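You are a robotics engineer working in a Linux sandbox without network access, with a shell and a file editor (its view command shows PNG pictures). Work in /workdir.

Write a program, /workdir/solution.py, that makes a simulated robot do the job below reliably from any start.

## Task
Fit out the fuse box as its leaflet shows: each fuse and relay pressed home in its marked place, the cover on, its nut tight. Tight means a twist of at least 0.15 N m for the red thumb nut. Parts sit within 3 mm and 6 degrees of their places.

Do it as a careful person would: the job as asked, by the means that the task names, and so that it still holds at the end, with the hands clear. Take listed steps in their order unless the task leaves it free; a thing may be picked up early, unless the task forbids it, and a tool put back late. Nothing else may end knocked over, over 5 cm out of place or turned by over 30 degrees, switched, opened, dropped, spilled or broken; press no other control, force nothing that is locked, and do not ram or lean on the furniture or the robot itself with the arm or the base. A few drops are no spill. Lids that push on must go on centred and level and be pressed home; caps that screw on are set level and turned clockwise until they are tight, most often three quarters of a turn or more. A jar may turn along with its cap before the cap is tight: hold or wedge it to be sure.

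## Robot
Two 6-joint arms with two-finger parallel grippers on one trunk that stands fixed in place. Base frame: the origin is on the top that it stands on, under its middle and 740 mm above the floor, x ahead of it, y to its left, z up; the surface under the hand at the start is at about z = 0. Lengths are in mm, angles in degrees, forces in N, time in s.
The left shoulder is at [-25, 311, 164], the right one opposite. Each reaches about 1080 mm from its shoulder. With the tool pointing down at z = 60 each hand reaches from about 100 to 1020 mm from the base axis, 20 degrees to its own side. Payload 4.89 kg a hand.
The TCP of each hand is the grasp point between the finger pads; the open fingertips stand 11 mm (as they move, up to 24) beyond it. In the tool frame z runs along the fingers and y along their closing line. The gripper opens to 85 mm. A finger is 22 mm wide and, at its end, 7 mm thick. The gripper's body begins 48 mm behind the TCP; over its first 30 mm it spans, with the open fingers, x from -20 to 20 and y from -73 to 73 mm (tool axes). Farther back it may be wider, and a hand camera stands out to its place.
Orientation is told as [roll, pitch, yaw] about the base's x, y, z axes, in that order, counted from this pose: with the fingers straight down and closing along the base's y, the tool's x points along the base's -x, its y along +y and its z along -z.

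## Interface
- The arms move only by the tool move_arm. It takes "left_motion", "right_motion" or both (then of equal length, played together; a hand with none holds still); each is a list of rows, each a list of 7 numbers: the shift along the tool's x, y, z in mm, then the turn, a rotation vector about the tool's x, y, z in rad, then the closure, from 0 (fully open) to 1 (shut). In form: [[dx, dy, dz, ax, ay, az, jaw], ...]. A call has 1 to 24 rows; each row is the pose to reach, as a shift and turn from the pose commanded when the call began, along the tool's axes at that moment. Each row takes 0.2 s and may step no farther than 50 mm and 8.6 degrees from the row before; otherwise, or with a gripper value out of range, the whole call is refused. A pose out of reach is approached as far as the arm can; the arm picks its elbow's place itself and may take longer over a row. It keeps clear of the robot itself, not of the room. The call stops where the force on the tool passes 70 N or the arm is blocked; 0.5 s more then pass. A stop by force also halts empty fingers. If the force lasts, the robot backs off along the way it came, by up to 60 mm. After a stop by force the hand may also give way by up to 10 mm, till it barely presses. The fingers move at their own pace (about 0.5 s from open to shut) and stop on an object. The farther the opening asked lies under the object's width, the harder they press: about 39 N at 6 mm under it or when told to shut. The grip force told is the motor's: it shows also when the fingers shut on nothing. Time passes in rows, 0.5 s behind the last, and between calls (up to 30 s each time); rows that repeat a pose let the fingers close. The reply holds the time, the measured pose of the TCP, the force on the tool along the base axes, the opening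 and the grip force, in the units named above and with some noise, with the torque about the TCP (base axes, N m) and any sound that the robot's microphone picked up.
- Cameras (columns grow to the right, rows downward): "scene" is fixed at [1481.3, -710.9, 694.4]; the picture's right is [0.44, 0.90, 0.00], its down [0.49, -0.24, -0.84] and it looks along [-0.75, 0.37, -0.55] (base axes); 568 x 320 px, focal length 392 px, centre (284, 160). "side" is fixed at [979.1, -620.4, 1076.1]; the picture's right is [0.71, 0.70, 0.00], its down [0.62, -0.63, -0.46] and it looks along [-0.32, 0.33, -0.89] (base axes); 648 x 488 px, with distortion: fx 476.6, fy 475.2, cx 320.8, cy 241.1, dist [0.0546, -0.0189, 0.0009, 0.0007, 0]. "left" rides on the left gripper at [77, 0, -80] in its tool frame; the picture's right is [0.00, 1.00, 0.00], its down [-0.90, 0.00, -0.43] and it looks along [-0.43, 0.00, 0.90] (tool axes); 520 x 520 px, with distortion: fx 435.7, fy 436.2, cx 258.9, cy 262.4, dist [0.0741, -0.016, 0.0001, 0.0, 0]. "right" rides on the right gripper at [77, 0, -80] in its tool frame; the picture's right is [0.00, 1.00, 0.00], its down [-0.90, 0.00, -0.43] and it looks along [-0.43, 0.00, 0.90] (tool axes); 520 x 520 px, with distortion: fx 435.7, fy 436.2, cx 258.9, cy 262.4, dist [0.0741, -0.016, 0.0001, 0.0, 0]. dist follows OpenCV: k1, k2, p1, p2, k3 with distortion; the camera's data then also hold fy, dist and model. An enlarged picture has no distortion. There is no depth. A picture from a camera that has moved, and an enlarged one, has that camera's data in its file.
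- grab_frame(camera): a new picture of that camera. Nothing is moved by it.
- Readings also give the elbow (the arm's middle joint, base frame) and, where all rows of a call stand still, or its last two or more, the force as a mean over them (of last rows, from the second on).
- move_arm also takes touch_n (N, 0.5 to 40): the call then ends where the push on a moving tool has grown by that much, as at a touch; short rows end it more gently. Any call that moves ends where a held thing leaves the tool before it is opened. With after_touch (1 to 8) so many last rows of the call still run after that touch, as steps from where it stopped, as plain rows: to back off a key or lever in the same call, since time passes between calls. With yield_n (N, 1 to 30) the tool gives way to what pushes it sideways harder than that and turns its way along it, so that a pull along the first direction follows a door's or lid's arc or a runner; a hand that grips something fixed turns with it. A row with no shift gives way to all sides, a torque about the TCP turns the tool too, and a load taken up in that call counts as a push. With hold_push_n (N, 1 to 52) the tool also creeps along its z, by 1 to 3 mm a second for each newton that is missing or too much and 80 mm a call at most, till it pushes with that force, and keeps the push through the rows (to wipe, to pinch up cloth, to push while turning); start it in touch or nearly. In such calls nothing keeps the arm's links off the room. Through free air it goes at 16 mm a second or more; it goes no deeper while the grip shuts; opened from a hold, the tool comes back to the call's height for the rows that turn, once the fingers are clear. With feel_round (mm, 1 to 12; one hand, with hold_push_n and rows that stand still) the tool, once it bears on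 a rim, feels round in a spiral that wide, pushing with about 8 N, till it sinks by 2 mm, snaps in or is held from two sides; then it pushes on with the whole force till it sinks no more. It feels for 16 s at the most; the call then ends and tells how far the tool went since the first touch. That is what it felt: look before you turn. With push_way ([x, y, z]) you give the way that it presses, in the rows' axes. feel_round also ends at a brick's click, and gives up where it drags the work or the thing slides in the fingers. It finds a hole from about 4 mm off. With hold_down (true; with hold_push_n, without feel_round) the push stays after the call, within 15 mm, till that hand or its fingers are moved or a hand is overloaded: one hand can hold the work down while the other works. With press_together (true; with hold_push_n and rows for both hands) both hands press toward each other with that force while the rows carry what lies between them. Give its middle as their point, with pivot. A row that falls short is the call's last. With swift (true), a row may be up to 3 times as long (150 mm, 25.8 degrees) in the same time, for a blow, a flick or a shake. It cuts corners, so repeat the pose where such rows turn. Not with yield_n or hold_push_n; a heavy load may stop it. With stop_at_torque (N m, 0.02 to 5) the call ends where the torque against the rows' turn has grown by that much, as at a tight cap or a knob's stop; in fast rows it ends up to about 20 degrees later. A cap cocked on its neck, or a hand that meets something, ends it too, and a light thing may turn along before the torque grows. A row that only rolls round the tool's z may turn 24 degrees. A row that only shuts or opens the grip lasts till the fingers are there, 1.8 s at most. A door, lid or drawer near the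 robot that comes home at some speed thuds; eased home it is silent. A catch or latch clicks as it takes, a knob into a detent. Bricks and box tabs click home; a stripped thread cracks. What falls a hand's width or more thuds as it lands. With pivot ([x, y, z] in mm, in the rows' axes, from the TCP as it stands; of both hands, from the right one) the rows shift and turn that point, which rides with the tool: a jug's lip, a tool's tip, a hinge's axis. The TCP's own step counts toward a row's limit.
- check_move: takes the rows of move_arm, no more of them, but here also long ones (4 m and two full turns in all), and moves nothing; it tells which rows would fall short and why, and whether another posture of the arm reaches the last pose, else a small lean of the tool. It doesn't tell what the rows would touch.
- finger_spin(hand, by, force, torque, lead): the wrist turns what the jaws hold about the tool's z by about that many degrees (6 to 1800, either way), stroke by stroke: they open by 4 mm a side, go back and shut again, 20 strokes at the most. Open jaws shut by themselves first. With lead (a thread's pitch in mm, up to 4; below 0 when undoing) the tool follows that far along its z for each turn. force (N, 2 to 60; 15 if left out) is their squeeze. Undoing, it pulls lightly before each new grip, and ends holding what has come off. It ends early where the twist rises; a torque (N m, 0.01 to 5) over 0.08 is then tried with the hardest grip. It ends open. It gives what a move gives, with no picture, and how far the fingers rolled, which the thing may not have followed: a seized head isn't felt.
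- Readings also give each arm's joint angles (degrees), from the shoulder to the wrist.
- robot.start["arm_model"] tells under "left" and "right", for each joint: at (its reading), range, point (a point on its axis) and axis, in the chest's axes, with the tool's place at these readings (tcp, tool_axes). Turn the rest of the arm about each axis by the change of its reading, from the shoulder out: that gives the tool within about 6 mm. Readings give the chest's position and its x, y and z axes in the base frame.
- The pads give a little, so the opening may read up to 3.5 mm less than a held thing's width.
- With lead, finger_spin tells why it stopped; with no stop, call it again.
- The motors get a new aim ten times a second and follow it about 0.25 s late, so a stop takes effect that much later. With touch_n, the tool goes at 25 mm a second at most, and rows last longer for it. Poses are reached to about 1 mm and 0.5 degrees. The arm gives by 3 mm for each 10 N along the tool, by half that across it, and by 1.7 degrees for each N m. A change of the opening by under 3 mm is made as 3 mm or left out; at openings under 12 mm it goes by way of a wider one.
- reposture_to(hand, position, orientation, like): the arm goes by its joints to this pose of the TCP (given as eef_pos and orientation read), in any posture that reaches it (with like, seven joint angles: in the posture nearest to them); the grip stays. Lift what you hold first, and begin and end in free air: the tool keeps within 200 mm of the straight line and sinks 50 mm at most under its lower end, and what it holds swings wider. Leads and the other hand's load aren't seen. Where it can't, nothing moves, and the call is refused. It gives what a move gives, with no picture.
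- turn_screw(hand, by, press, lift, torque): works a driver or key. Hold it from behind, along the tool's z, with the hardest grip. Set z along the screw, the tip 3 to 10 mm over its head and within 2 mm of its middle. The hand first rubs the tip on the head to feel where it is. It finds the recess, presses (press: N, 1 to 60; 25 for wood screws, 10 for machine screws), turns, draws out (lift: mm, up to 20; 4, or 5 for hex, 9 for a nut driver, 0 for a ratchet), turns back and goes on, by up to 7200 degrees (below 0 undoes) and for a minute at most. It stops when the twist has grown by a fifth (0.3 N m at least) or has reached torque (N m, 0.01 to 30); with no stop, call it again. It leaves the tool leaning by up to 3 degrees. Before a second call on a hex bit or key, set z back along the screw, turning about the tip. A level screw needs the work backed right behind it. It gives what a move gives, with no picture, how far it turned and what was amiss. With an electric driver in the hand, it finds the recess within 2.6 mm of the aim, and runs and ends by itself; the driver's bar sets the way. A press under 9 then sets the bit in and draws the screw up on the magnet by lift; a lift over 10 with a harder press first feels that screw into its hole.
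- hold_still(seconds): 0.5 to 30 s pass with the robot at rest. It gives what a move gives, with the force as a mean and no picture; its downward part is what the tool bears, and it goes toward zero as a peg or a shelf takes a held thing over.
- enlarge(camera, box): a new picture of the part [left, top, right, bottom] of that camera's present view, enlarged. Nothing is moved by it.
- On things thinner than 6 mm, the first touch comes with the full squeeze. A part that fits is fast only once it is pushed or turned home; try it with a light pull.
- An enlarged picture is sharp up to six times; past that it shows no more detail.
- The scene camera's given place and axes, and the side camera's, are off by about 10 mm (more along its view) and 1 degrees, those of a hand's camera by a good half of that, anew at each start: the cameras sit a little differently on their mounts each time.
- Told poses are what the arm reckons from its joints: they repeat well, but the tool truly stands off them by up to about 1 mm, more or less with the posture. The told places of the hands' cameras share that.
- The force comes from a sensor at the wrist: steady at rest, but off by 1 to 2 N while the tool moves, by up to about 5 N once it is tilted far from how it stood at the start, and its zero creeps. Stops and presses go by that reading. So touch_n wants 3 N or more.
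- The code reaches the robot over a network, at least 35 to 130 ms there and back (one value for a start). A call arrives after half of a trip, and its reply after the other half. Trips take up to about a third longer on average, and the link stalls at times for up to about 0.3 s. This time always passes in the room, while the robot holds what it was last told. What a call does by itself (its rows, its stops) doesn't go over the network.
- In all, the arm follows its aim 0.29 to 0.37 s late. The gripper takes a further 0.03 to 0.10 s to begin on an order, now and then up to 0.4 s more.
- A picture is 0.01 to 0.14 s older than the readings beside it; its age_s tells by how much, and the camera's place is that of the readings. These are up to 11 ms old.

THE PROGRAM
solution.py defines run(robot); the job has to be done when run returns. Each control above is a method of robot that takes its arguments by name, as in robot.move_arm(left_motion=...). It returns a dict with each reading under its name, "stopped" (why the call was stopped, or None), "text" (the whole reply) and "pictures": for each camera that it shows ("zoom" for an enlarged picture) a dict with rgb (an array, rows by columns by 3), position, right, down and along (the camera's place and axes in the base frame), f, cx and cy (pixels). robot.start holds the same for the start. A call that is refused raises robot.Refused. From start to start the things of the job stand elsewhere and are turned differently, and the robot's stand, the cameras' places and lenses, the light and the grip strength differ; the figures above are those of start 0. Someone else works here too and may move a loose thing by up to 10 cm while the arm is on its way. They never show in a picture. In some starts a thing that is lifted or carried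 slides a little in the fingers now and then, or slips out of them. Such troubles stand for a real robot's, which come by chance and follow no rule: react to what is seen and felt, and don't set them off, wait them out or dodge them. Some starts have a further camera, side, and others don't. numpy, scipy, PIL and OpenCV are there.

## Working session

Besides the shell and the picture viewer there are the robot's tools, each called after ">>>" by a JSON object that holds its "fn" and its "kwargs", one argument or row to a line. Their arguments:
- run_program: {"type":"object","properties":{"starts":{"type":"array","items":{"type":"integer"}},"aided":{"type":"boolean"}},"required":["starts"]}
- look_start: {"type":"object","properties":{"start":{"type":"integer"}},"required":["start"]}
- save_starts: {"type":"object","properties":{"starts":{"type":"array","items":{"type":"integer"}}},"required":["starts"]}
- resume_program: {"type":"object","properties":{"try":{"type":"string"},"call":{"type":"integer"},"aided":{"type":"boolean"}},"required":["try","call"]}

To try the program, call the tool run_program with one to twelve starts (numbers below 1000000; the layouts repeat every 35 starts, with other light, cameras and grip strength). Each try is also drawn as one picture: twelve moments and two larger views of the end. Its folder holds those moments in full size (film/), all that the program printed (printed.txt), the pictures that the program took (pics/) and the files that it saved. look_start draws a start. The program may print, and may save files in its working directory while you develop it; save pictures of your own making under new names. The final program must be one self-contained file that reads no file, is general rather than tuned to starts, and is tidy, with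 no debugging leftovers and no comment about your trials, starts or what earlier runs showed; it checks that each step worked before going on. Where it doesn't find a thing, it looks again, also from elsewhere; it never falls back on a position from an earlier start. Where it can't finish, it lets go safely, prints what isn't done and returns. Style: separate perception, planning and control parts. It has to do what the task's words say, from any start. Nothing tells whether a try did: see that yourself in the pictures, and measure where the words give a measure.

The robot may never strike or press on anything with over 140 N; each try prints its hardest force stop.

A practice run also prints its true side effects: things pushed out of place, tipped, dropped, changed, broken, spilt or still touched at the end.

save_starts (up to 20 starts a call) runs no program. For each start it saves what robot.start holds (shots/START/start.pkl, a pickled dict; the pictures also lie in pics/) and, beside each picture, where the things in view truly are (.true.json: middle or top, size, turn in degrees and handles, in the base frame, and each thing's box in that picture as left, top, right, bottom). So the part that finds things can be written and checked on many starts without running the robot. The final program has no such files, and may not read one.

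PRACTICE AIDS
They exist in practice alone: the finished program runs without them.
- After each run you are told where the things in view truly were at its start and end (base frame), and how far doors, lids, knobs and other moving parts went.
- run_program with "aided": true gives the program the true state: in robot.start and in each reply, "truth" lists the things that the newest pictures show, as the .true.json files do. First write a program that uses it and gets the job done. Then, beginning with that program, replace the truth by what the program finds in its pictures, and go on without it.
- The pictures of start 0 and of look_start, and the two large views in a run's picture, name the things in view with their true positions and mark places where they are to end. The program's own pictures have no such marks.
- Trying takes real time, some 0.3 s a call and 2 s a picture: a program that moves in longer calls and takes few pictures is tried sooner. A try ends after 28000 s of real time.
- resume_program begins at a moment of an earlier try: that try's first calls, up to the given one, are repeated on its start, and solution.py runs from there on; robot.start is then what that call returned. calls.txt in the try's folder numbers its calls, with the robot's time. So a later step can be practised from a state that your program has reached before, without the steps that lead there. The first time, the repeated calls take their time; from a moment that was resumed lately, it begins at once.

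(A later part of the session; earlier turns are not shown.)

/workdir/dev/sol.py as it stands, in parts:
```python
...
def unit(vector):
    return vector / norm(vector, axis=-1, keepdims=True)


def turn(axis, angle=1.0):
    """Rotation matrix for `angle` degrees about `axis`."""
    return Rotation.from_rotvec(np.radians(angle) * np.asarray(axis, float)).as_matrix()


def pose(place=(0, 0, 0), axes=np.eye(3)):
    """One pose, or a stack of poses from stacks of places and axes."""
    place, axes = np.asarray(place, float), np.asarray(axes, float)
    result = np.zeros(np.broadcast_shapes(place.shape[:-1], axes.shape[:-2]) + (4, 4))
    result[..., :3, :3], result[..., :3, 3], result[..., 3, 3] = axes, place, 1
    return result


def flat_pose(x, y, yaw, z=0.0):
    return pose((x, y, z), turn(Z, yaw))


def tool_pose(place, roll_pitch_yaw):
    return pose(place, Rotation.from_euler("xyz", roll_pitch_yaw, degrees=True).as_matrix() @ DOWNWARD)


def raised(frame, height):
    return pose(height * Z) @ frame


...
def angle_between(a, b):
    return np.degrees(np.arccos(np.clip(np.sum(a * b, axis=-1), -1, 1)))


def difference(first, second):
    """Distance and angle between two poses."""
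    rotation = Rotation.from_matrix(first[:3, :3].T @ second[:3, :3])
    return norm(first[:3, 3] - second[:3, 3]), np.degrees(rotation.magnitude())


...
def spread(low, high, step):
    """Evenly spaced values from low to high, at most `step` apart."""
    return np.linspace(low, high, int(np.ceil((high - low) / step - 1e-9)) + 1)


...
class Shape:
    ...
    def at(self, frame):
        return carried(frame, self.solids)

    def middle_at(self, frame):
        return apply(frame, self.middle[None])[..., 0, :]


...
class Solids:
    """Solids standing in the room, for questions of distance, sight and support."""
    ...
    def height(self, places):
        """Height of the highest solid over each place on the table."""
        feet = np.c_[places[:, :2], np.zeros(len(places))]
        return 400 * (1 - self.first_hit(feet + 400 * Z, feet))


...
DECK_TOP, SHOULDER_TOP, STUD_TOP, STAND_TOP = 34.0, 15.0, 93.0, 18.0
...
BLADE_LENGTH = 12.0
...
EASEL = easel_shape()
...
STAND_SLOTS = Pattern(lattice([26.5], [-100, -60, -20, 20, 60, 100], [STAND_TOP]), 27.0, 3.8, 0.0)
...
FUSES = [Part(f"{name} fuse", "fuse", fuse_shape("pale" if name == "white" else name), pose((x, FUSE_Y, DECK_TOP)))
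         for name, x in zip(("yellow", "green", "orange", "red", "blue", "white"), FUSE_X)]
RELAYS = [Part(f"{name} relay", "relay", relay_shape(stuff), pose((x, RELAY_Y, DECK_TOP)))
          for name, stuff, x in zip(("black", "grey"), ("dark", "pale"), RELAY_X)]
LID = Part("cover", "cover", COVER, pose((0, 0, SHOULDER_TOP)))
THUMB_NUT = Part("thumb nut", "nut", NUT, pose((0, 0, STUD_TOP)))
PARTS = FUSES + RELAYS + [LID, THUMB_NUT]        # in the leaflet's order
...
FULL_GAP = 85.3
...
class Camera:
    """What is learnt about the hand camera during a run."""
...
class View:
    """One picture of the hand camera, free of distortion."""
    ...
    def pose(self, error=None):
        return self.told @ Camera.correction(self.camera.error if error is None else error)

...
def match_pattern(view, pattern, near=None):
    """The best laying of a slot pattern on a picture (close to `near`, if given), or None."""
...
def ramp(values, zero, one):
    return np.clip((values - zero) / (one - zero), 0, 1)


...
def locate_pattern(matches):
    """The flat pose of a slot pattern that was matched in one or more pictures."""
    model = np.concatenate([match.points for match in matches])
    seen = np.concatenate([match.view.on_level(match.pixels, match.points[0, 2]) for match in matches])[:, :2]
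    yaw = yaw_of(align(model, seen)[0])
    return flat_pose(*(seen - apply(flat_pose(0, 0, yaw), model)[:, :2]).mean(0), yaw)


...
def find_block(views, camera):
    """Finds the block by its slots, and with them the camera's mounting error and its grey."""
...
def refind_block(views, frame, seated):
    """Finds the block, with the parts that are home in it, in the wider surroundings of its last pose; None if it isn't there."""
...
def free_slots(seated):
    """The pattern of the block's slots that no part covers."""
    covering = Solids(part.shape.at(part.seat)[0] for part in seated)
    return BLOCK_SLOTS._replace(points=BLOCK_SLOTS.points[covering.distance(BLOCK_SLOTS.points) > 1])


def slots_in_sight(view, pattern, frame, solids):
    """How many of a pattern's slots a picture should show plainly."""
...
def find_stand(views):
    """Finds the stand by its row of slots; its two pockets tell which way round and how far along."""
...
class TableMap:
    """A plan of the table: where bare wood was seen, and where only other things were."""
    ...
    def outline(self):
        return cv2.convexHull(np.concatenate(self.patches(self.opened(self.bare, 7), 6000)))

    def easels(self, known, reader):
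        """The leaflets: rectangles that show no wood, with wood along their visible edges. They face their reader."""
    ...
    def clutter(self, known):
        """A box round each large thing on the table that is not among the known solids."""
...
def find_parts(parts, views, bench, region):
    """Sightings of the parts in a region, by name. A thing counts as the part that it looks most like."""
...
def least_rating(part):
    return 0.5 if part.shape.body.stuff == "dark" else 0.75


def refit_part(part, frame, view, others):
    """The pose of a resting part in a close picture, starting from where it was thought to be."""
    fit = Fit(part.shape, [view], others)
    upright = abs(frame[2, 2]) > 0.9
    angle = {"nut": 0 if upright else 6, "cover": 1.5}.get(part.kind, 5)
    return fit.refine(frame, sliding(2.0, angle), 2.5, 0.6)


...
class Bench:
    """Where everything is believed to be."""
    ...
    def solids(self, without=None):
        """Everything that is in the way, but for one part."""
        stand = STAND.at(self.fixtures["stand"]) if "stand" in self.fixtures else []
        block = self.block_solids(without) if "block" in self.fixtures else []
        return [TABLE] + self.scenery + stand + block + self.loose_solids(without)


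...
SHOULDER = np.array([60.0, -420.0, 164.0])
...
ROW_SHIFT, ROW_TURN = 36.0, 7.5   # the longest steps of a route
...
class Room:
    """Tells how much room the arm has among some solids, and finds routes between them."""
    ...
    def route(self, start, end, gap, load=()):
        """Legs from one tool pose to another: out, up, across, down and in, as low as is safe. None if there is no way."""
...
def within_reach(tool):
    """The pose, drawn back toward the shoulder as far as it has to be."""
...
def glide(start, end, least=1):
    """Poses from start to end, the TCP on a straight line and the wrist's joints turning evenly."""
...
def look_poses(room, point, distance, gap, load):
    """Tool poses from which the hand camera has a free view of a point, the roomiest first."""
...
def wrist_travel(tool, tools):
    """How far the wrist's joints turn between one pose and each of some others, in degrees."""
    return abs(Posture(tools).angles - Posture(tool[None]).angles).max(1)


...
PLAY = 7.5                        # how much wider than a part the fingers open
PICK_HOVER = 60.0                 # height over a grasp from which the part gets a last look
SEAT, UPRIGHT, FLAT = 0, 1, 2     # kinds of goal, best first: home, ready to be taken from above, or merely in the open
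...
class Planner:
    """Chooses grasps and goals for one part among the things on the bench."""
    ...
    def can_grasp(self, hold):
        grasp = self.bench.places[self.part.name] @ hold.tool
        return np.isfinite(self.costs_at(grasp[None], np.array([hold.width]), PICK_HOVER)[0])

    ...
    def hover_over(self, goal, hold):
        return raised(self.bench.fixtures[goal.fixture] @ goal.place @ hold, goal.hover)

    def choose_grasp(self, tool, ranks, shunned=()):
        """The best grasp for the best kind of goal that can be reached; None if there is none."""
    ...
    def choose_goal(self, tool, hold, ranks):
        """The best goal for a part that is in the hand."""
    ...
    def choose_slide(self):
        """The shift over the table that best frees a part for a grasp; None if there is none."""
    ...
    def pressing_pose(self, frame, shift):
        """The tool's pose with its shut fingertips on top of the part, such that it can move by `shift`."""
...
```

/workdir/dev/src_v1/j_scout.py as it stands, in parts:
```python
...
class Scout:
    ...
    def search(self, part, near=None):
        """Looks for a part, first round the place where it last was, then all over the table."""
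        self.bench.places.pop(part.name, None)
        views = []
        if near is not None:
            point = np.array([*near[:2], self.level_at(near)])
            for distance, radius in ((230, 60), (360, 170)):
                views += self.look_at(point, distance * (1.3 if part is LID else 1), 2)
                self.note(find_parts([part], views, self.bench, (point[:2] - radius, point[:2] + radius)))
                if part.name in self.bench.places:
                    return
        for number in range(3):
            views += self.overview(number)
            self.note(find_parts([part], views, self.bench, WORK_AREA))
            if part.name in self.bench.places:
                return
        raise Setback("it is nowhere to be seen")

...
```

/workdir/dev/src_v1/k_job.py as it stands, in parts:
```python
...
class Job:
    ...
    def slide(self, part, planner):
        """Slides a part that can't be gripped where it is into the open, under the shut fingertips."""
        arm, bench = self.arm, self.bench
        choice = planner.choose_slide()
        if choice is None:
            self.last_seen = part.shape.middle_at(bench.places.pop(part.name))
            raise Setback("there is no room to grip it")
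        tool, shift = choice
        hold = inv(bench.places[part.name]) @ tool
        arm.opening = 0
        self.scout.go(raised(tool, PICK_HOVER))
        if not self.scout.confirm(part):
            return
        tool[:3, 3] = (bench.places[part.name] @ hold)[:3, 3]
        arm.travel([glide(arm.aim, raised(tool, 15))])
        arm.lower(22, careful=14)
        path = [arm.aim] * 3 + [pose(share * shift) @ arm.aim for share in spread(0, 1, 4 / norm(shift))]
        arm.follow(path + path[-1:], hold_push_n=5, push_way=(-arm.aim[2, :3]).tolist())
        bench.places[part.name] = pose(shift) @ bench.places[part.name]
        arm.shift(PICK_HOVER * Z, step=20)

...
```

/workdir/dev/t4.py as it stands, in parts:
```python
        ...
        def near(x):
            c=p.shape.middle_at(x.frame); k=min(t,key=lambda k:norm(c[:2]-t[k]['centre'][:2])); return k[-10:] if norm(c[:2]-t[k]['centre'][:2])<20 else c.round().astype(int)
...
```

```bash
cd /workdir && cat > src/i_control.py <<'E'
# ======================================================================
# Control: moving the right hand
# ======================================================================

ROWS_A_CALL = 22
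GIVE = 0.3                        # mm by which the arm yields to each newton


class Setback(Exception):
    """A step didn't go as planned; the job goes on from a fresh look."""


class Slip(Setback):
    """The part that was held is gone."""


class Arm:
    """The right arm, its gripper and its camera."""

    def __init__(self, robot):
        self.robot, self.reply, self.camera = robot, robot.start, Camera()
        self.aim = self.tool          # the pose last commanded
        self.opening = self.gap       # the opening last commanded
        self.hold = None              # how a part is held, if one is
        self.heard = ""               # sounds since the last listen()

    @property
    def tool(self):
        return tool_pose(self.reply["right_eef_pos"], self.reply["right_orientation"])

    @property
    def gap(self):
        return self.reply["right_finger_gap"]

    @property
    def load(self):
        return self.hold.load() if self.hold else []

    def height_over(self, target):
        return self.tool[2, 3] - target[2, 3]

    def call(self, control, **arguments):
        try:
            self.reply = control(**arguments)
        except self.robot.Refused as refusal:
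            raise Setback(f"a move was refused: {refusal}")
        self.heard += str(self.reply.get("heard") or "")
        return self.reply["stopped"] or ""

    def listen(self):
        heard, self.heard = self.heard, ""
        return heard

    def follow(self, tools, **options):
        """Moves through the poses, a row each; gives the reason if it was stopped."""
        for first in range(0, len(tools), ROWS_A_CALL):
            batch = np.array(tools[first:first + ROWS_A_CALL])
            steps = inv(self.aim) @ batch
            closure = np.full(len(steps), np.clip(1 - self.opening / FULL_GAP, 0, 1))
            rows = np.c_[steps[:, :3, 3], Rotation.from_matrix(steps[:, :3, :3]).as_rotvec(), closure]
            stopped = self.call(self.robot.move_arm, right_motion=rows.tolist(), **options)
            self.aim = self.tool if stopped or "hold_push_n" in options else batch[-1]
            if self.hold and (abs(self.gap - self.hold.width) > 4 or "left the tool" in stopped):
                self.hold = None
                raise Slip("it slipped out of the fingers")
            if stopped:
                return stopped
        return ""

    def travel(self, legs):
        """Follows the legs of a route through free air, pausing at each corner; tells whether the hand got there."""
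        stopped = self.follow([tool for leg in legs for tool in (*leg[1:], leg[-1])])
        if stopped:
            raise Setback(f"the arm was stopped on its way: {stopped}")
        miss, twist = difference(self.aim, self.tool)
        if miss > 1.8 or twist > 1.0:
            self.aim = self.tool
        return miss < 10 and twist < 4

    def shift(self, vector, step=ROW_SHIFT, **options):
        """A straight move from the pose last commanded."""
        shares = spread(0, 1, step / max(norm(vector), 1e-3))[1:, None]
        return self.follow([*(pose(shares * vector) @ self.aim), pose(vector) @ self.aim], **options)

    def rise_to(self, height):
        """Goes straight up, gently at first, unless the hand is that high already."""
        rise = height - self.aim[2, 3]
        if rise > 1:
            heights = np.r_[spread(0, min(rise, 20), 10), spread(min(rise, 20), rise, 20)][1:]
            self.travel([pose(np.r_[0, heights][:, None] * Z) @ self.aim])

    def settle(self, target, tolerance=0.4):
        """Brings the TCP exactly to a pose close by. Short hops free the joints, which stick a little."""
        if not self.travel([glide(self.aim, target)]):
            raise Setback("the place is out of reach")
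        for number in range(4):
            error = (self.tool - target)[:3, 3]
            if norm(error * (1, 1, 0.5)) < tolerance:
                break
            if number:
                self.aim = pose(0.7 * error) @ self.aim
            self.follow([pose((2, 2, 3)) @ target, target, target])

    def lower(self, depth, careful=np.inf, touch=4.0):
        """Goes down by `depth`, slowly over the last part, until something is touched; tells whether it was."""
        brisk = max(depth - careful, 0)
        drops = np.r_[spread(0, brisk, 5.0)[1:], spread(brisk, depth, 1.5)[1:], depth]
        return bool(self.follow(pose(-drops[:, None] * Z) @ self.aim, touch_n=touch))

    def press(self, force, path=None, **options):
        """Presses straight down with a steady force, at rest or along a path, and then eases off."""
        self.follow([self.aim] * 8 if path is None else path, hold_push_n=force, push_way=(-self.aim[2, :3]).tolist(), **options)
        push = self.reply["right_wrist_force"][2]
        if push > 6:
            self.shift(GIVE * (push - 3) * Z, step=3)
            self.aim = self.tool

    def grip(self, opening):
        self.opening = opening
        self.follow([self.aim] * 2)

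    def let_go(self):
        self.hold = None
        self.grip(min(self.gap + PLAY, FULL_GAP))

    def spin(self, angle, torque):
        """Turns a nut stroke by stroke, following its thread; gives how far the fingers rolled and why they stopped."""
        self.hold = None
        stopped = self.call(self.robot.finger_spin, hand="right", by=angle, force=20, torque=torque,
                            lead=float(np.copysign(THREAD_PITCH, angle)))
        self.aim, self.opening = self.tool, self.gap
        return np.copysign(self.reply.get("fingers rolled", 0), angle), stopped

    def picture(self):
        return View(self.robot.grab_frame(camera="right")["pictures"]["right"], self.tool, self.gap, self.camera, self.load)

    def park_left_hand(self):
        """Lifts the left hand and takes it aside, out of the right arm's way."""
        rows = [[0, 0, -30 * step, 0, 0, 0, 0] for step in (1, 2, 3)] + [[0, 40 * step, -90, 0, 0, 0, 0] for step in range(1, 7)]
        self.call(self.robot.move_arm, left_motion=rows)
E
cat > src/j_handling.py <<'E'
# ======================================================================
# Control: handling the parts, guided by touch
# ======================================================================
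# A target is the tool's pose with the part in its place. A part may have sagged
# in the fingers, so heights are judged with that much allowance.

SAG = 6.0
NUT_TORQUE = 0.25                 # N m; the task asks for 0.15 at least
NUT_TURNS = 6.0                   # from the thread's start down to the cover


def approach(arm, target, height, tolerance=0.4):
    """Comes down to that height over the target, feeling the way, and lines up with it."""
    drop = arm.aim[2, 3] - target[2, 3] - height
    if drop > 1:
        arm.travel([glide(arm.aim, raised(target, height + drop))])
        if arm.lower(drop, careful=0, touch=6.0):
            raise Setback("something is in the way")
    arm.settle(raised(target, height), tolerance)


def touch_down(arm, target, height, tolerance=0.4):
    """Comes down on the target from that height until the hand or the part bears; gives the height at which it does."""
    approach(arm, target, height, tolerance)
    if not arm.lower(height + 5):
        raise Setback("there is nothing under it")
    return arm.height_over(target)


def close_on(arm, hold, frame):
    """Goes down round the part and shuts the fingers on it."""
    grasp = frame @ hold.tool
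    arm.settle(raised(grasp, PICK_HOVER / 2), 0.7)
    touched = arm.lower(PICK_HOVER / 2, careful=10)
    if arm.height_over(grasp) > 3:
        raise Setback("the fingers met something on the way down")
    if touched:
        arm.shift(1.2 * Z)
    arm.grip(0)
    if abs(arm.gap - hold.width) > 3.5:
        arm.grip(hold.width + PLAY)
        raise Setback("the fingers didn't close on it")
    arm.hold = hold._replace(tool=hold.tool @ pose((inv(grasp) @ arm.tool)[:3, 3] * (1, 0, 1)))


def lift_off(arm):
    if arm.shift(15 * Z, step=5, touch_n=12):
        arm.let_go()
        raise Slip("it is stuck")


def slide_over(arm, target, shift):
    """Draws a part over the table under the shut fingertips."""
    touch_down(arm, target, 15, 1.0)
    path = [arm.aim] * 3 + [pose(share * shift) @ arm.aim for share in spread(0, 1, 4 / norm(shift))]
    arm.press(5, path + path[-1:])


def set_down(arm, target):
    touch_down(arm, target, SAG + 3, 0.8)
    arm.shift(0.8 * Z)


def stand_up(arm, target, along, sagging):
    """Sets a fuse's blades into a slot that runs `along`, feeling for it mostly the way in which the fuse may have sagged."""
    across = np.cross(Z, along) * np.copysign(1, np.cross(Z, along) @ sagging)
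    for offset in (0 * Z, 1.5 * across, -1.5 * across, 3 * sagging, 4.5 * sagging, 2 * along, -2 * along, 6 * sagging, -3 * across):
        if touch_down(arm, pose(-offset * (1, 1, 0)) @ target, BLADE_LENGTH + SAG, 0.5) < SAG + 2:
            arm.shift(0.8 * Z)
            return
    raise Setback("its blades didn't find the stand's slot")


def plug_in(arm, target):
    """Pushes a fuse or a relay into its slots; tells whether it snapped home."""
    arm.listen()
    first = touch_down(arm, target, BLADE_LENGTH + SAG + 2)
    arm.press(26, feel_round=4)
    last = arm.height_over(target)
    if "snap" in arm.listen() and last < SAG + 1:
        return True
    if last > max(first - 5, 3):
        raise Setback("its blades didn't find their slots")
    return False


def press_home(arm, target):
    """Presses on the head of a fuse or a relay that stands in its slots."""
    touch_down(arm, target, BLADE_LENGTH + 3, 0.8)
    arm.press(35)
    if abs(arm.height_over(target)) > 2.5:
        raise Setback("it doesn't go home")


def close_cover(arm, target):
    """Lets the cover down over the stud and round the deck, and presses it home."""
    def bears_high():
        return arm.height_over(target) > SAG + 4

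    touch_down(arm, target, STUD_TOP - COVER_TOP + SAG + 4)
    if bears_high():
        arm.press(12, feel_round=4)
    middle = arm.tool @ inv(arm.hold.tool) * np.eye(4)[3]
    for twist in (2, -2, 4, -4):
        if bears_high():
            arm.follow([raised(arm.aim, 2)] * 2)
            arm.travel([glide(arm.aim, pose(middle[:3, 3], turn(Z, twist)) @ pose(-middle[:3, 3]) @ pose(arm.aim[:3, 3], target[:3, :3]))])
            arm.lower(arm.height_over(target) + 3)
    if not bears_high():
        arm.press(20)
    if bears_high():
        raise Setback("it didn't go down over the block")


def start_nut(arm, target):
    """Sets the nut over the stud's end, gives it its first turn and leaves the open fingers round it."""
    thread_start = NUT_TURNS * THREAD_PITCH
    first = touch_down(arm, target, thread_start + SAG + 9)
    arm.press(6, feel_round=3)
    if arm.height_over(target) > max(first - 3, thread_start + 2):
        raise Setback("it didn't go over the stud")
    arm.spin(120, NUT_TORQUE)
    arm.lower(max(arm.height_over(target) - thread_start + 1, 0))
E
cat > src/k_scout.py <<'E'
# ======================================================================
# Control: looking about
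# ======================================================================

WORK_AREA = ((200, -650), (1250, 100))
LOOKOUT_HEIGHT = 330.0
LOOKOUTS = [((560, -400, 330), (0, 25, 0)), ((740, -400, 310), (0, 15, 0)), ((850, -400, 290), (0, 0, 0)),
            ((830, -280, 310), (0, 0, -30)), ((720, -270, 320), (0, 12, 0)), ((560, -270, 330), (0, 20, 20)),
            ((560, -330, 340), (0, -15, 90)), ((740, -330, 330), (0, 0, 90)), ((860, -330, 320), (0, -10, 70))]


class Scout:
    """Takes the hand camera to where it can see things, and keeps the bench up to date."""

    def __init__(self, arm, bench):
        self.arm, self.bench = arm, bench
        self.disputed = set()         # things that the last look didn't show where expected

    def go(self, target):
        """Takes the hand to a pose by a free route; tells whether it got there."""
        arm = self.arm
        legs = Room(self.bench.solids()).route(arm.aim, target, max(arm.gap, arm.opening), arm.load)
        return legs is not None and arm.travel(legs)

    def overview(self, number=0):
        """Pictures of the whole work area from high up; each round is taken from somewhat different places."""
        views = []
        for place, angles in LOOKOUTS:
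            lookout = within_reach(tool_pose(place, np.add(angles, (0, 0, (0, 35, -35)[number % 3]))))
            if self.arm.travel([glide(self.arm.aim, lookout)]) if self.bench.outline is None else self.go(lookout):
                views.append(self.arm.picture())
        return views

    def look_at(self, point, distance, count=2):
        """Pictures of a point from different sides."""
        arm, views = self.arm, []
        tools, eyes, costs = look_poses(Room(self.bench.solids()), point, distance, max(arm.gap, arm.opening), arm.load)
        while len(views) < count and np.isfinite(costs).any():
            best = np.argmin(costs + wrist_travel(arm.aim, tools) / 100)
            costs[best] = np.inf
            if self.go(tools[best]):
                views.append(arm.picture())
                costs += 3 * ramp(angle_between(unit(eyes - point), unit(eyes[best] - point)), 40, 10)
        return views

    def survey(self):
        """Finds the fixtures, the obstacles and the parts."""
        arm, bench, views = self.arm, self.bench, []
        arm.rise_to(LOOKOUT_HEIGHT)
        arm.grip(FULL_GAP)
        for number in range(3):
            views += self.overview(number)
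            block = find_block(views, arm.camera)
            stand = None if block is None else find_stand(views)
            if stand is not None:
                break
        else:
            raise Setback("the fuse block or the stand is nowhere to be seen")
        bench.fixtures = {"block": block, "stand": stand}
        table = TableMap(views, WORK_AREA)
        bench.outline = table.outline()
        bench.scenery = [solid for frame in table.easels(bench.solids()[1:], SHOULDER) for solid in EASEL.at(frame)]
        bench.places = {name: sighting.frame for name, sighting in find_parts(PARTS, views, bench, WORK_AREA).items()}
        bench.scenery += table.clutter(bench.solids()[1:])

    # ---- the block and the stand

    def locate(self, fixture):
        """Finds a fixture afresh, first from nearby, then from high up; gives the pictures."""
        bench, views = self.bench, []
        for number in range(4):
            last = bench.fixtures[fixture]
            views += self.overview(number - 1) if number else self.look_at(last[:3, 3] + 30 * Z, 320)
            frame = find_stand(views) if fixture == "stand" else refind_block(views, last, bench.seated)
            if frame is not None:
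                bench.fixtures[fixture] = frame
                bench.doubted.discard(fixture)
                return views
        raise Setback(f"the {fixture} is nowhere to be seen")

    def check(self, fixture):
        """Looks whether a fixture's slots are where expected, as far as they can be seen from where the hand is."""
        bench = self.bench
        frame, pattern = bench.fixtures[fixture], STAND_SLOTS if fixture == "stand" else free_slots(bench.seated)
        if len(pattern.points) < 4:
            return True
        view = self.arm.picture()
        due = slots_in_sight(view, pattern, frame, bench.solids())
        match = match_pattern(view, pattern, frame)
        count = len(match.points) if match and drift(match, frame) < 3.5 else 0
        if count >= 6:
            bench.fixtures[fixture] = locate_pattern([match])
        return self.accept(fixture, due < 4 or count >= due / 2)

    def review(self, parts):
        """Looks the block over; a part that isn't plainly home counts as merely standing in its place."""
        bench = self.bench
        views = self.locate("block")
        for part in [part for part in parts if part in bench.seated]:
            seat = bench.fixtures["block"] @ part.seat
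            if not is_home(part, seat, views, bench.solids(part)[1:]):
                bench.seated.remove(part)
                bench.places[part.name] = seat

    def accept(self, name, seen):
        """A thing that isn't seen has to be searched for; once the search has borne it out, a poor look doesn't count."""
        accepted = seen or name in self.disputed
        self.disputed = self.disputed - {name} if accepted else self.disputed | {name}
        return accepted

    # ---- the loose parts

    def confirm(self, part):
        """Looks at the part from where the hand is and brings its pose up to date; tells whether it is still there."""
        expected = self.bench.places[part.name]
        sighting = refit_part(part, expected, self.arm.picture(), self.bench.solids(part)[1:])
        distance, angle = difference(expected @ part.shape.body.frame, sighting.frame @ part.shape.body.frame)
        seen = sighting.rating > least_rating(part) and distance < 6 and angle < 15
        if seen:
            self.bench.places[part.name] = sighting.frame
        return self.accept(part.name, seen)

    def search(self, part, near=None):
        """Looks for a part, first round the place where it last was, then all over the table; tells whether it was found."""
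        views = []
        if near is not None:
            if self.inspect(part, near):
                return True
            views += self.look_at(self.ground_under(near), 380)
            if self.follow_up(part, views, (near[:2] - 170, near[:2] + 170)):
                return True
        for number in range(3):
            views += self.overview(number)
            if self.follow_up(part, views, WORK_AREA):
                return True
        return False

    def follow_up(self, part, views, region):
        """Takes a close look at each thing in the pictures that could be the part."""
        stand = find_stand(views)
        if stand is not None and difference(stand, self.bench.fixtures["stand"])[0] > 5:
            self.bench.doubted.add("stand")
            self.locate("stand")
        return any(self.inspect(part, part.shape.middle_at(sighting.frame))
                   for sighting in sightings_of(part, views, self.bench, region)[:3] if sighting.rating > least_rating(part) - 0.2)

    def inspect(self, part, point):
        """Looks closely for the part round a point."""
        views = self.look_at(self.ground_under(point), 300 if part is LID else 230)
        missing = [other for other in PARTS if other not in self.bench.seated and other.name not in self.bench.places]
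        sighting = find_parts(missing, views, self.bench, (point[:2] - 60, point[:2] + 60)).get(part.name) if views else None
        if sighting:
            self.bench.places[part.name] = sighting.frame
        return sighting is not None

    def ground_under(self, point):
        return np.array([*point[:2], min(Solids(self.bench.solids()).height(point[None])[0], STUD_TOP)])
E
cat > src/l_job.py <<'E'
# ======================================================================
# The job
# ======================================================================

STEPS_A_PART = 40
RANKS = (SEAT, UPRIGHT, FLAT)


class Errand:
    """Brings one part home, in as many steps as it takes."""

    def __init__(self, part, scout):
        self.part, self.scout, self.arm, self.bench = part, scout, scout.arm, scout.bench
        self.last_seen = None         # the point round which to look once the part has been lost sight of
        self.picked_at = None         # the tool's pose when it last took the part up
        self.clear_height = 0.0       # from which the hand last came down
        self.missed_grasps, self.missed_goals = [], []
        self.turned = 0.0             # how far the nut has been run down
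        self.trouble = "it is nowhere to be seen"

    @property
    def place(self):
        return self.bench.places.get(self.part.name)

    def run(self):
        for _ in range(STEPS_A_PART):
            if not self.attempt(self.step) or self.part in self.bench.seated:
                break
        if self.arm.hold:
            self.attempt(self.put_back)
        self.attempt(self.back_off)

    def attempt(self, action):
        """Runs one action; tells whether it is worth going on. After a setback the part is looked for anew."""
        try:
            return action() is not False
        except Setback as setback:
            self.trouble = str(setback)
            self.lose_sight(self.arm.tool[:3, 3] if isinstance(setback, Slip) else None)
            return True

    def lose_sight(self, point=None):
        if self.place is not None:
            self.last_seen = self.part.shape.middle_at(self.bench.places.pop(self.part.name))
        if point is not None:
            self.last_seen = point

    def back_off(self):
        """Frees the fingers of anything that they shouldn't hold, and takes the hand back up."""
        arm = self.arm
        if not arm.hold and arm.opening == 0 and arm.gap > 1:
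            arm.let_go()
        height, self.clear_height = self.clear_height, 0.0
        arm.rise_to(height)

    def step(self):
        """Does what is next; gives False if the part can't be found."""
        arm, bench, part = self.arm, self.bench, self.part
        self.back_off()
        if bench.doubted and not (arm.hold and part is LID):
            self.scout.locate(min(bench.doubted))
        elif arm.hold:
            self.deliver()
        elif self.place is None:
            return self.scout.search(part, self.last_seen)
        elif not self.is_in_seat():
            self.fetch()
        elif part is THUMB_NUT:
            self.take(Planner(bench, part).choose_grasp(arm.aim, [SEAT], self.missed_grasps))
            arm.press(4)
            self.tighten()
        else:
            self.press_in()

    def is_in_seat(self):
        """Whether the part stands in its own place on the block, where it only needs driving home."""
        offset = inv(self.bench.fixtures["block"] @ self.part.seat) @ self.place
        return self.part is not LID and norm(offset[:2, 3]) < 3.5 and offset[2, 3] < 8.5 and offset[2, 2] > 0.97

    def hover(self, tool):
        if not self.scout.go(tool):
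            raise Setback("the hand can't get there")
        self.clear_height = tool[2, 3]

    def note_home(self):
        self.bench.places.pop(self.part.name, None)
        self.bench.seated.append(self.part)

    # ---- taking the part up

    def fetch(self):
        planner = Planner(self.bench, self.part)
        hold = planner.choose_grasp(self.arm.aim, RANKS, self.missed_grasps)
        slide = planner.choose_slide() if hold is None or len(self.missed_grasps) % 3 == 2 else None
        if slide:
            self.missed_grasps.append(slide[0])
            return self.slide(*slide)
        self.take(hold)
        self.picked_at, self.missed_goals, self.turned = self.arm.tool, [], 0.0
        self.lose_sight()
        lift_off(self.arm)

    def take(self, hold):
        """Goes over the part, has a last look at it and grips it."""
        if hold is None:
            raise Setback("there is no room to grip it")
        self.missed_grasps.append(self.place @ hold.tool)
        self.arm.opening = hold.width + PLAY
        self.hover(raised(self.place @ hold.tool, PICK_HOVER))
        if not self.scout.confirm(self.part):
            self.missed_grasps.pop()
            raise Setback("it isn't where it was")
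        if not Planner(self.bench, self.part).can_grasp(hold):
            raise Setback("there is no room to grip it")
        close_on(self.arm, hold, self.place)
        self.missed_grasps = []

    def slide(self, tool, shift):
        """Slides a part that can't be gripped where it is into the open."""
        before = self.part.shape.middle_at(self.place)
        self.arm.opening = 0
        self.hover(raised(tool, PICK_HOVER))
        if not self.scout.confirm(self.part):
            raise Setback("it isn't where it was")
        slide_over(self.arm, pose(self.part.shape.middle_at(self.place) - before) @ tool, shift)
        self.lose_sight(before + shift)

    # ---- putting it down

    def deliver(self):
        """Takes the part to the best goal that hasn't failed too often."""
        arm, bench, part = self.arm, self.bench, self.part
        planner, tries = Planner(bench, part), 1 if part is LID else 2
        goal = planner.choose_goal(arm.aim, arm.hold, [rank for rank in RANKS if self.missed_goals.count(rank) < tries])
        if goal is None:
            return self.put_back()
        self.hover(planner.hover_over(goal, arm.hold.tool))
        doubted = set(bench.doubted)
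        bench.doubted.add(goal.fixture)
        if self.scout.check(goal.fixture):
            self.missed_goals.append(goal.rank)
            place = bench.fixtures[goal.fixture] @ goal.place
            self.seat(place) if goal.rank == SEAT else self.park(place, goal)
            bench.doubted = doubted

    def park(self, place, goal):
        """Leaves the part on the stand, to be taken again in a better way."""
        arm = self.arm
        if goal.in_slot:
            sagging = -place[:3, :3] @ (self.picked_at @ inv(arm.hold.tool))[2, :3]
            stand_up(arm, place @ arm.hold.tool, place[:3, 1], sagging)
        else:
            set_down(arm, place @ arm.hold.tool)
        arm.let_go()
        self.bench.places[self.part.name] = place

    def put_back(self):
        """Lets the part down where it was taken from, whichever way it sits in the fingers by now."""
        arm = self.arm
        self.scout.go(raised(self.picked_at, PICK_HOVER))
        self.clear_height = arm.tool[2, 3]
        arm.lower(arm.tool[2, 3], careful=0)
        arm.let_go()
        self.lose_sight(arm.tool[:3, 3])

    # ---- driving it home

    def seat(self, place):
        arm, part = self.arm, self.part
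        target = place @ arm.hold.tool
        if part is THUMB_NUT:
            start_nut(arm, target)
            self.bench.places[part.name] = raised(place, NUT_TURNS * THREAD_PITCH)
            return self.tighten()
        if part is LID:
            close_cover(arm, target)
        elif not self.plug(target):
            arm.let_go()
            self.bench.places[part.name] = place
            return
        arm.let_go()
        self.note_home()

    def plug(self, target):
        """A relay looks the same after a quarter turn but its blades don't, so one that won't go in is next tried that way."""
        arm = self.arm
        try:
            return plug_in(arm, target)
        except Setback:
            if arm.hold and self.part.kind == "relay":
                arm.hold = arm.hold._replace(tool=flat_pose(0, 0, 90) @ arm.hold.tool)
            raise

    def press_in(self):
        tool = Planner(self.bench, self.part).pressing_pose(self.bench.fixtures["block"] @ self.part.seat, 0 * Z)
        if tool is None:
            raise Setback("there is no room to press it")
        self.arm.opening = 0
        self.hover(raised(tool, PICK_HOVER))
        press_home(self.arm, tool)
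        self.note_home()

    def tighten(self):
        """Runs the nut down until it is tight. One that binds before it can have reached the cover is backed off."""
        arm, start, stopped = self.arm, self.turned, ""
        while not stopped and self.turned - start < 360 * (NUT_TURNS + 2):
            rolled, stopped = arm.spin(720, NUT_TORQUE)
            self.turned += max(rolled, 6)
        if "twist" not in stopped:
            raise Setback(stopped or "it doesn't bite")
        if self.turned < 360 * (NUT_TURNS - 2):
            self.turned += arm.spin(-self.turned - 120, 2 * NUT_TORQUE)[0]
            arm.let_go()
            raise Setback("it binds on the thread")
        self.note_home()


class Job:
    """The leaflet's steps, in their order."""

    def __init__(self, robot):
        self.arm, self.bench = Arm(robot), Bench()
        self.scout = Scout(self.arm, self.bench)
        self.troubles = {}            # what last stood in the way, by the part's name

    def run(self):
        try:
            self.arm.park_left_hand()
            self.scout.survey()
            self.assemble()
            self.withdraw()
        except Setback as setback:
            print(f"The job was broken off: {setback}.")
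        for part in PARTS:
            if part not in self.bench.seated:
                print(f"Not done: the {part.name} ({self.troubles.get(part.name, 'its turn never came')}).")

    def assemble(self):
        plugs = FUSES + RELAYS
        self.fit(plugs)
        self.scout.review(plugs)
        if self.fit(plugs) and (self.fit([LID]) or self.fit([LID])):
            self.bench.doubted.add("block")
            self.fit([THUMB_NUT, THUMB_NUT])

    def fit(self, parts):
        """Brings home those of the parts that aren't; tells whether all are."""
        for part in parts:
            if part not in self.bench.seated:
                errand = Errand(part, self.scout)
                errand.run()
                self.troubles[part.name] = errand.trouble
        return all(part in self.bench.seated for part in parts)

    def withdraw(self):
        if not self.scout.go(tool_pose((650, -420, LOOKOUT_HEIGHT), (0, 0, 0))):
            self.arm.rise_to(LOOKOUT_HEIGHT)


def run(robot):
    Job(robot).run()
E
rm src/j_scout.py src/k_job.py; ls src
python3 - <<'P'
import pickle,glob,numpy as np
S=[pickle.load(open(f,'rb')) for f in sorted(glob.glob('/workdir/shots/*/start.pkl'))]
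for k in ('left_eef_pos','left_orientation','right_eef_pos','right_orientation','right_finger_gap'):
    a=np.array([s[k] for s in S]); print(k,a.min(0),a.max(0))
P
```

```text
a_geometry.py
b_shapes.py
c_camera.py
d_fitting.py
e_finding.py
f_bench.py
g_routes.py
h_grasps.py
i_control.py
j_handling.py
k_scout.py
l_job.py
left_eef_pos [385.6 -92.  246.1] [561.3  70.2 352.7]
left_orientation [-0.1 -0.1 -0.1] [0.  0.1 0.1]
right_eef_pos [ 349.6 -582.   251.9] [ 615.2 -410.8  357.1]
right_orientation [-0.2 -0.2 -0.1] [0.  0.2 0.5]
right_finger_gap 85.0 85.3
```

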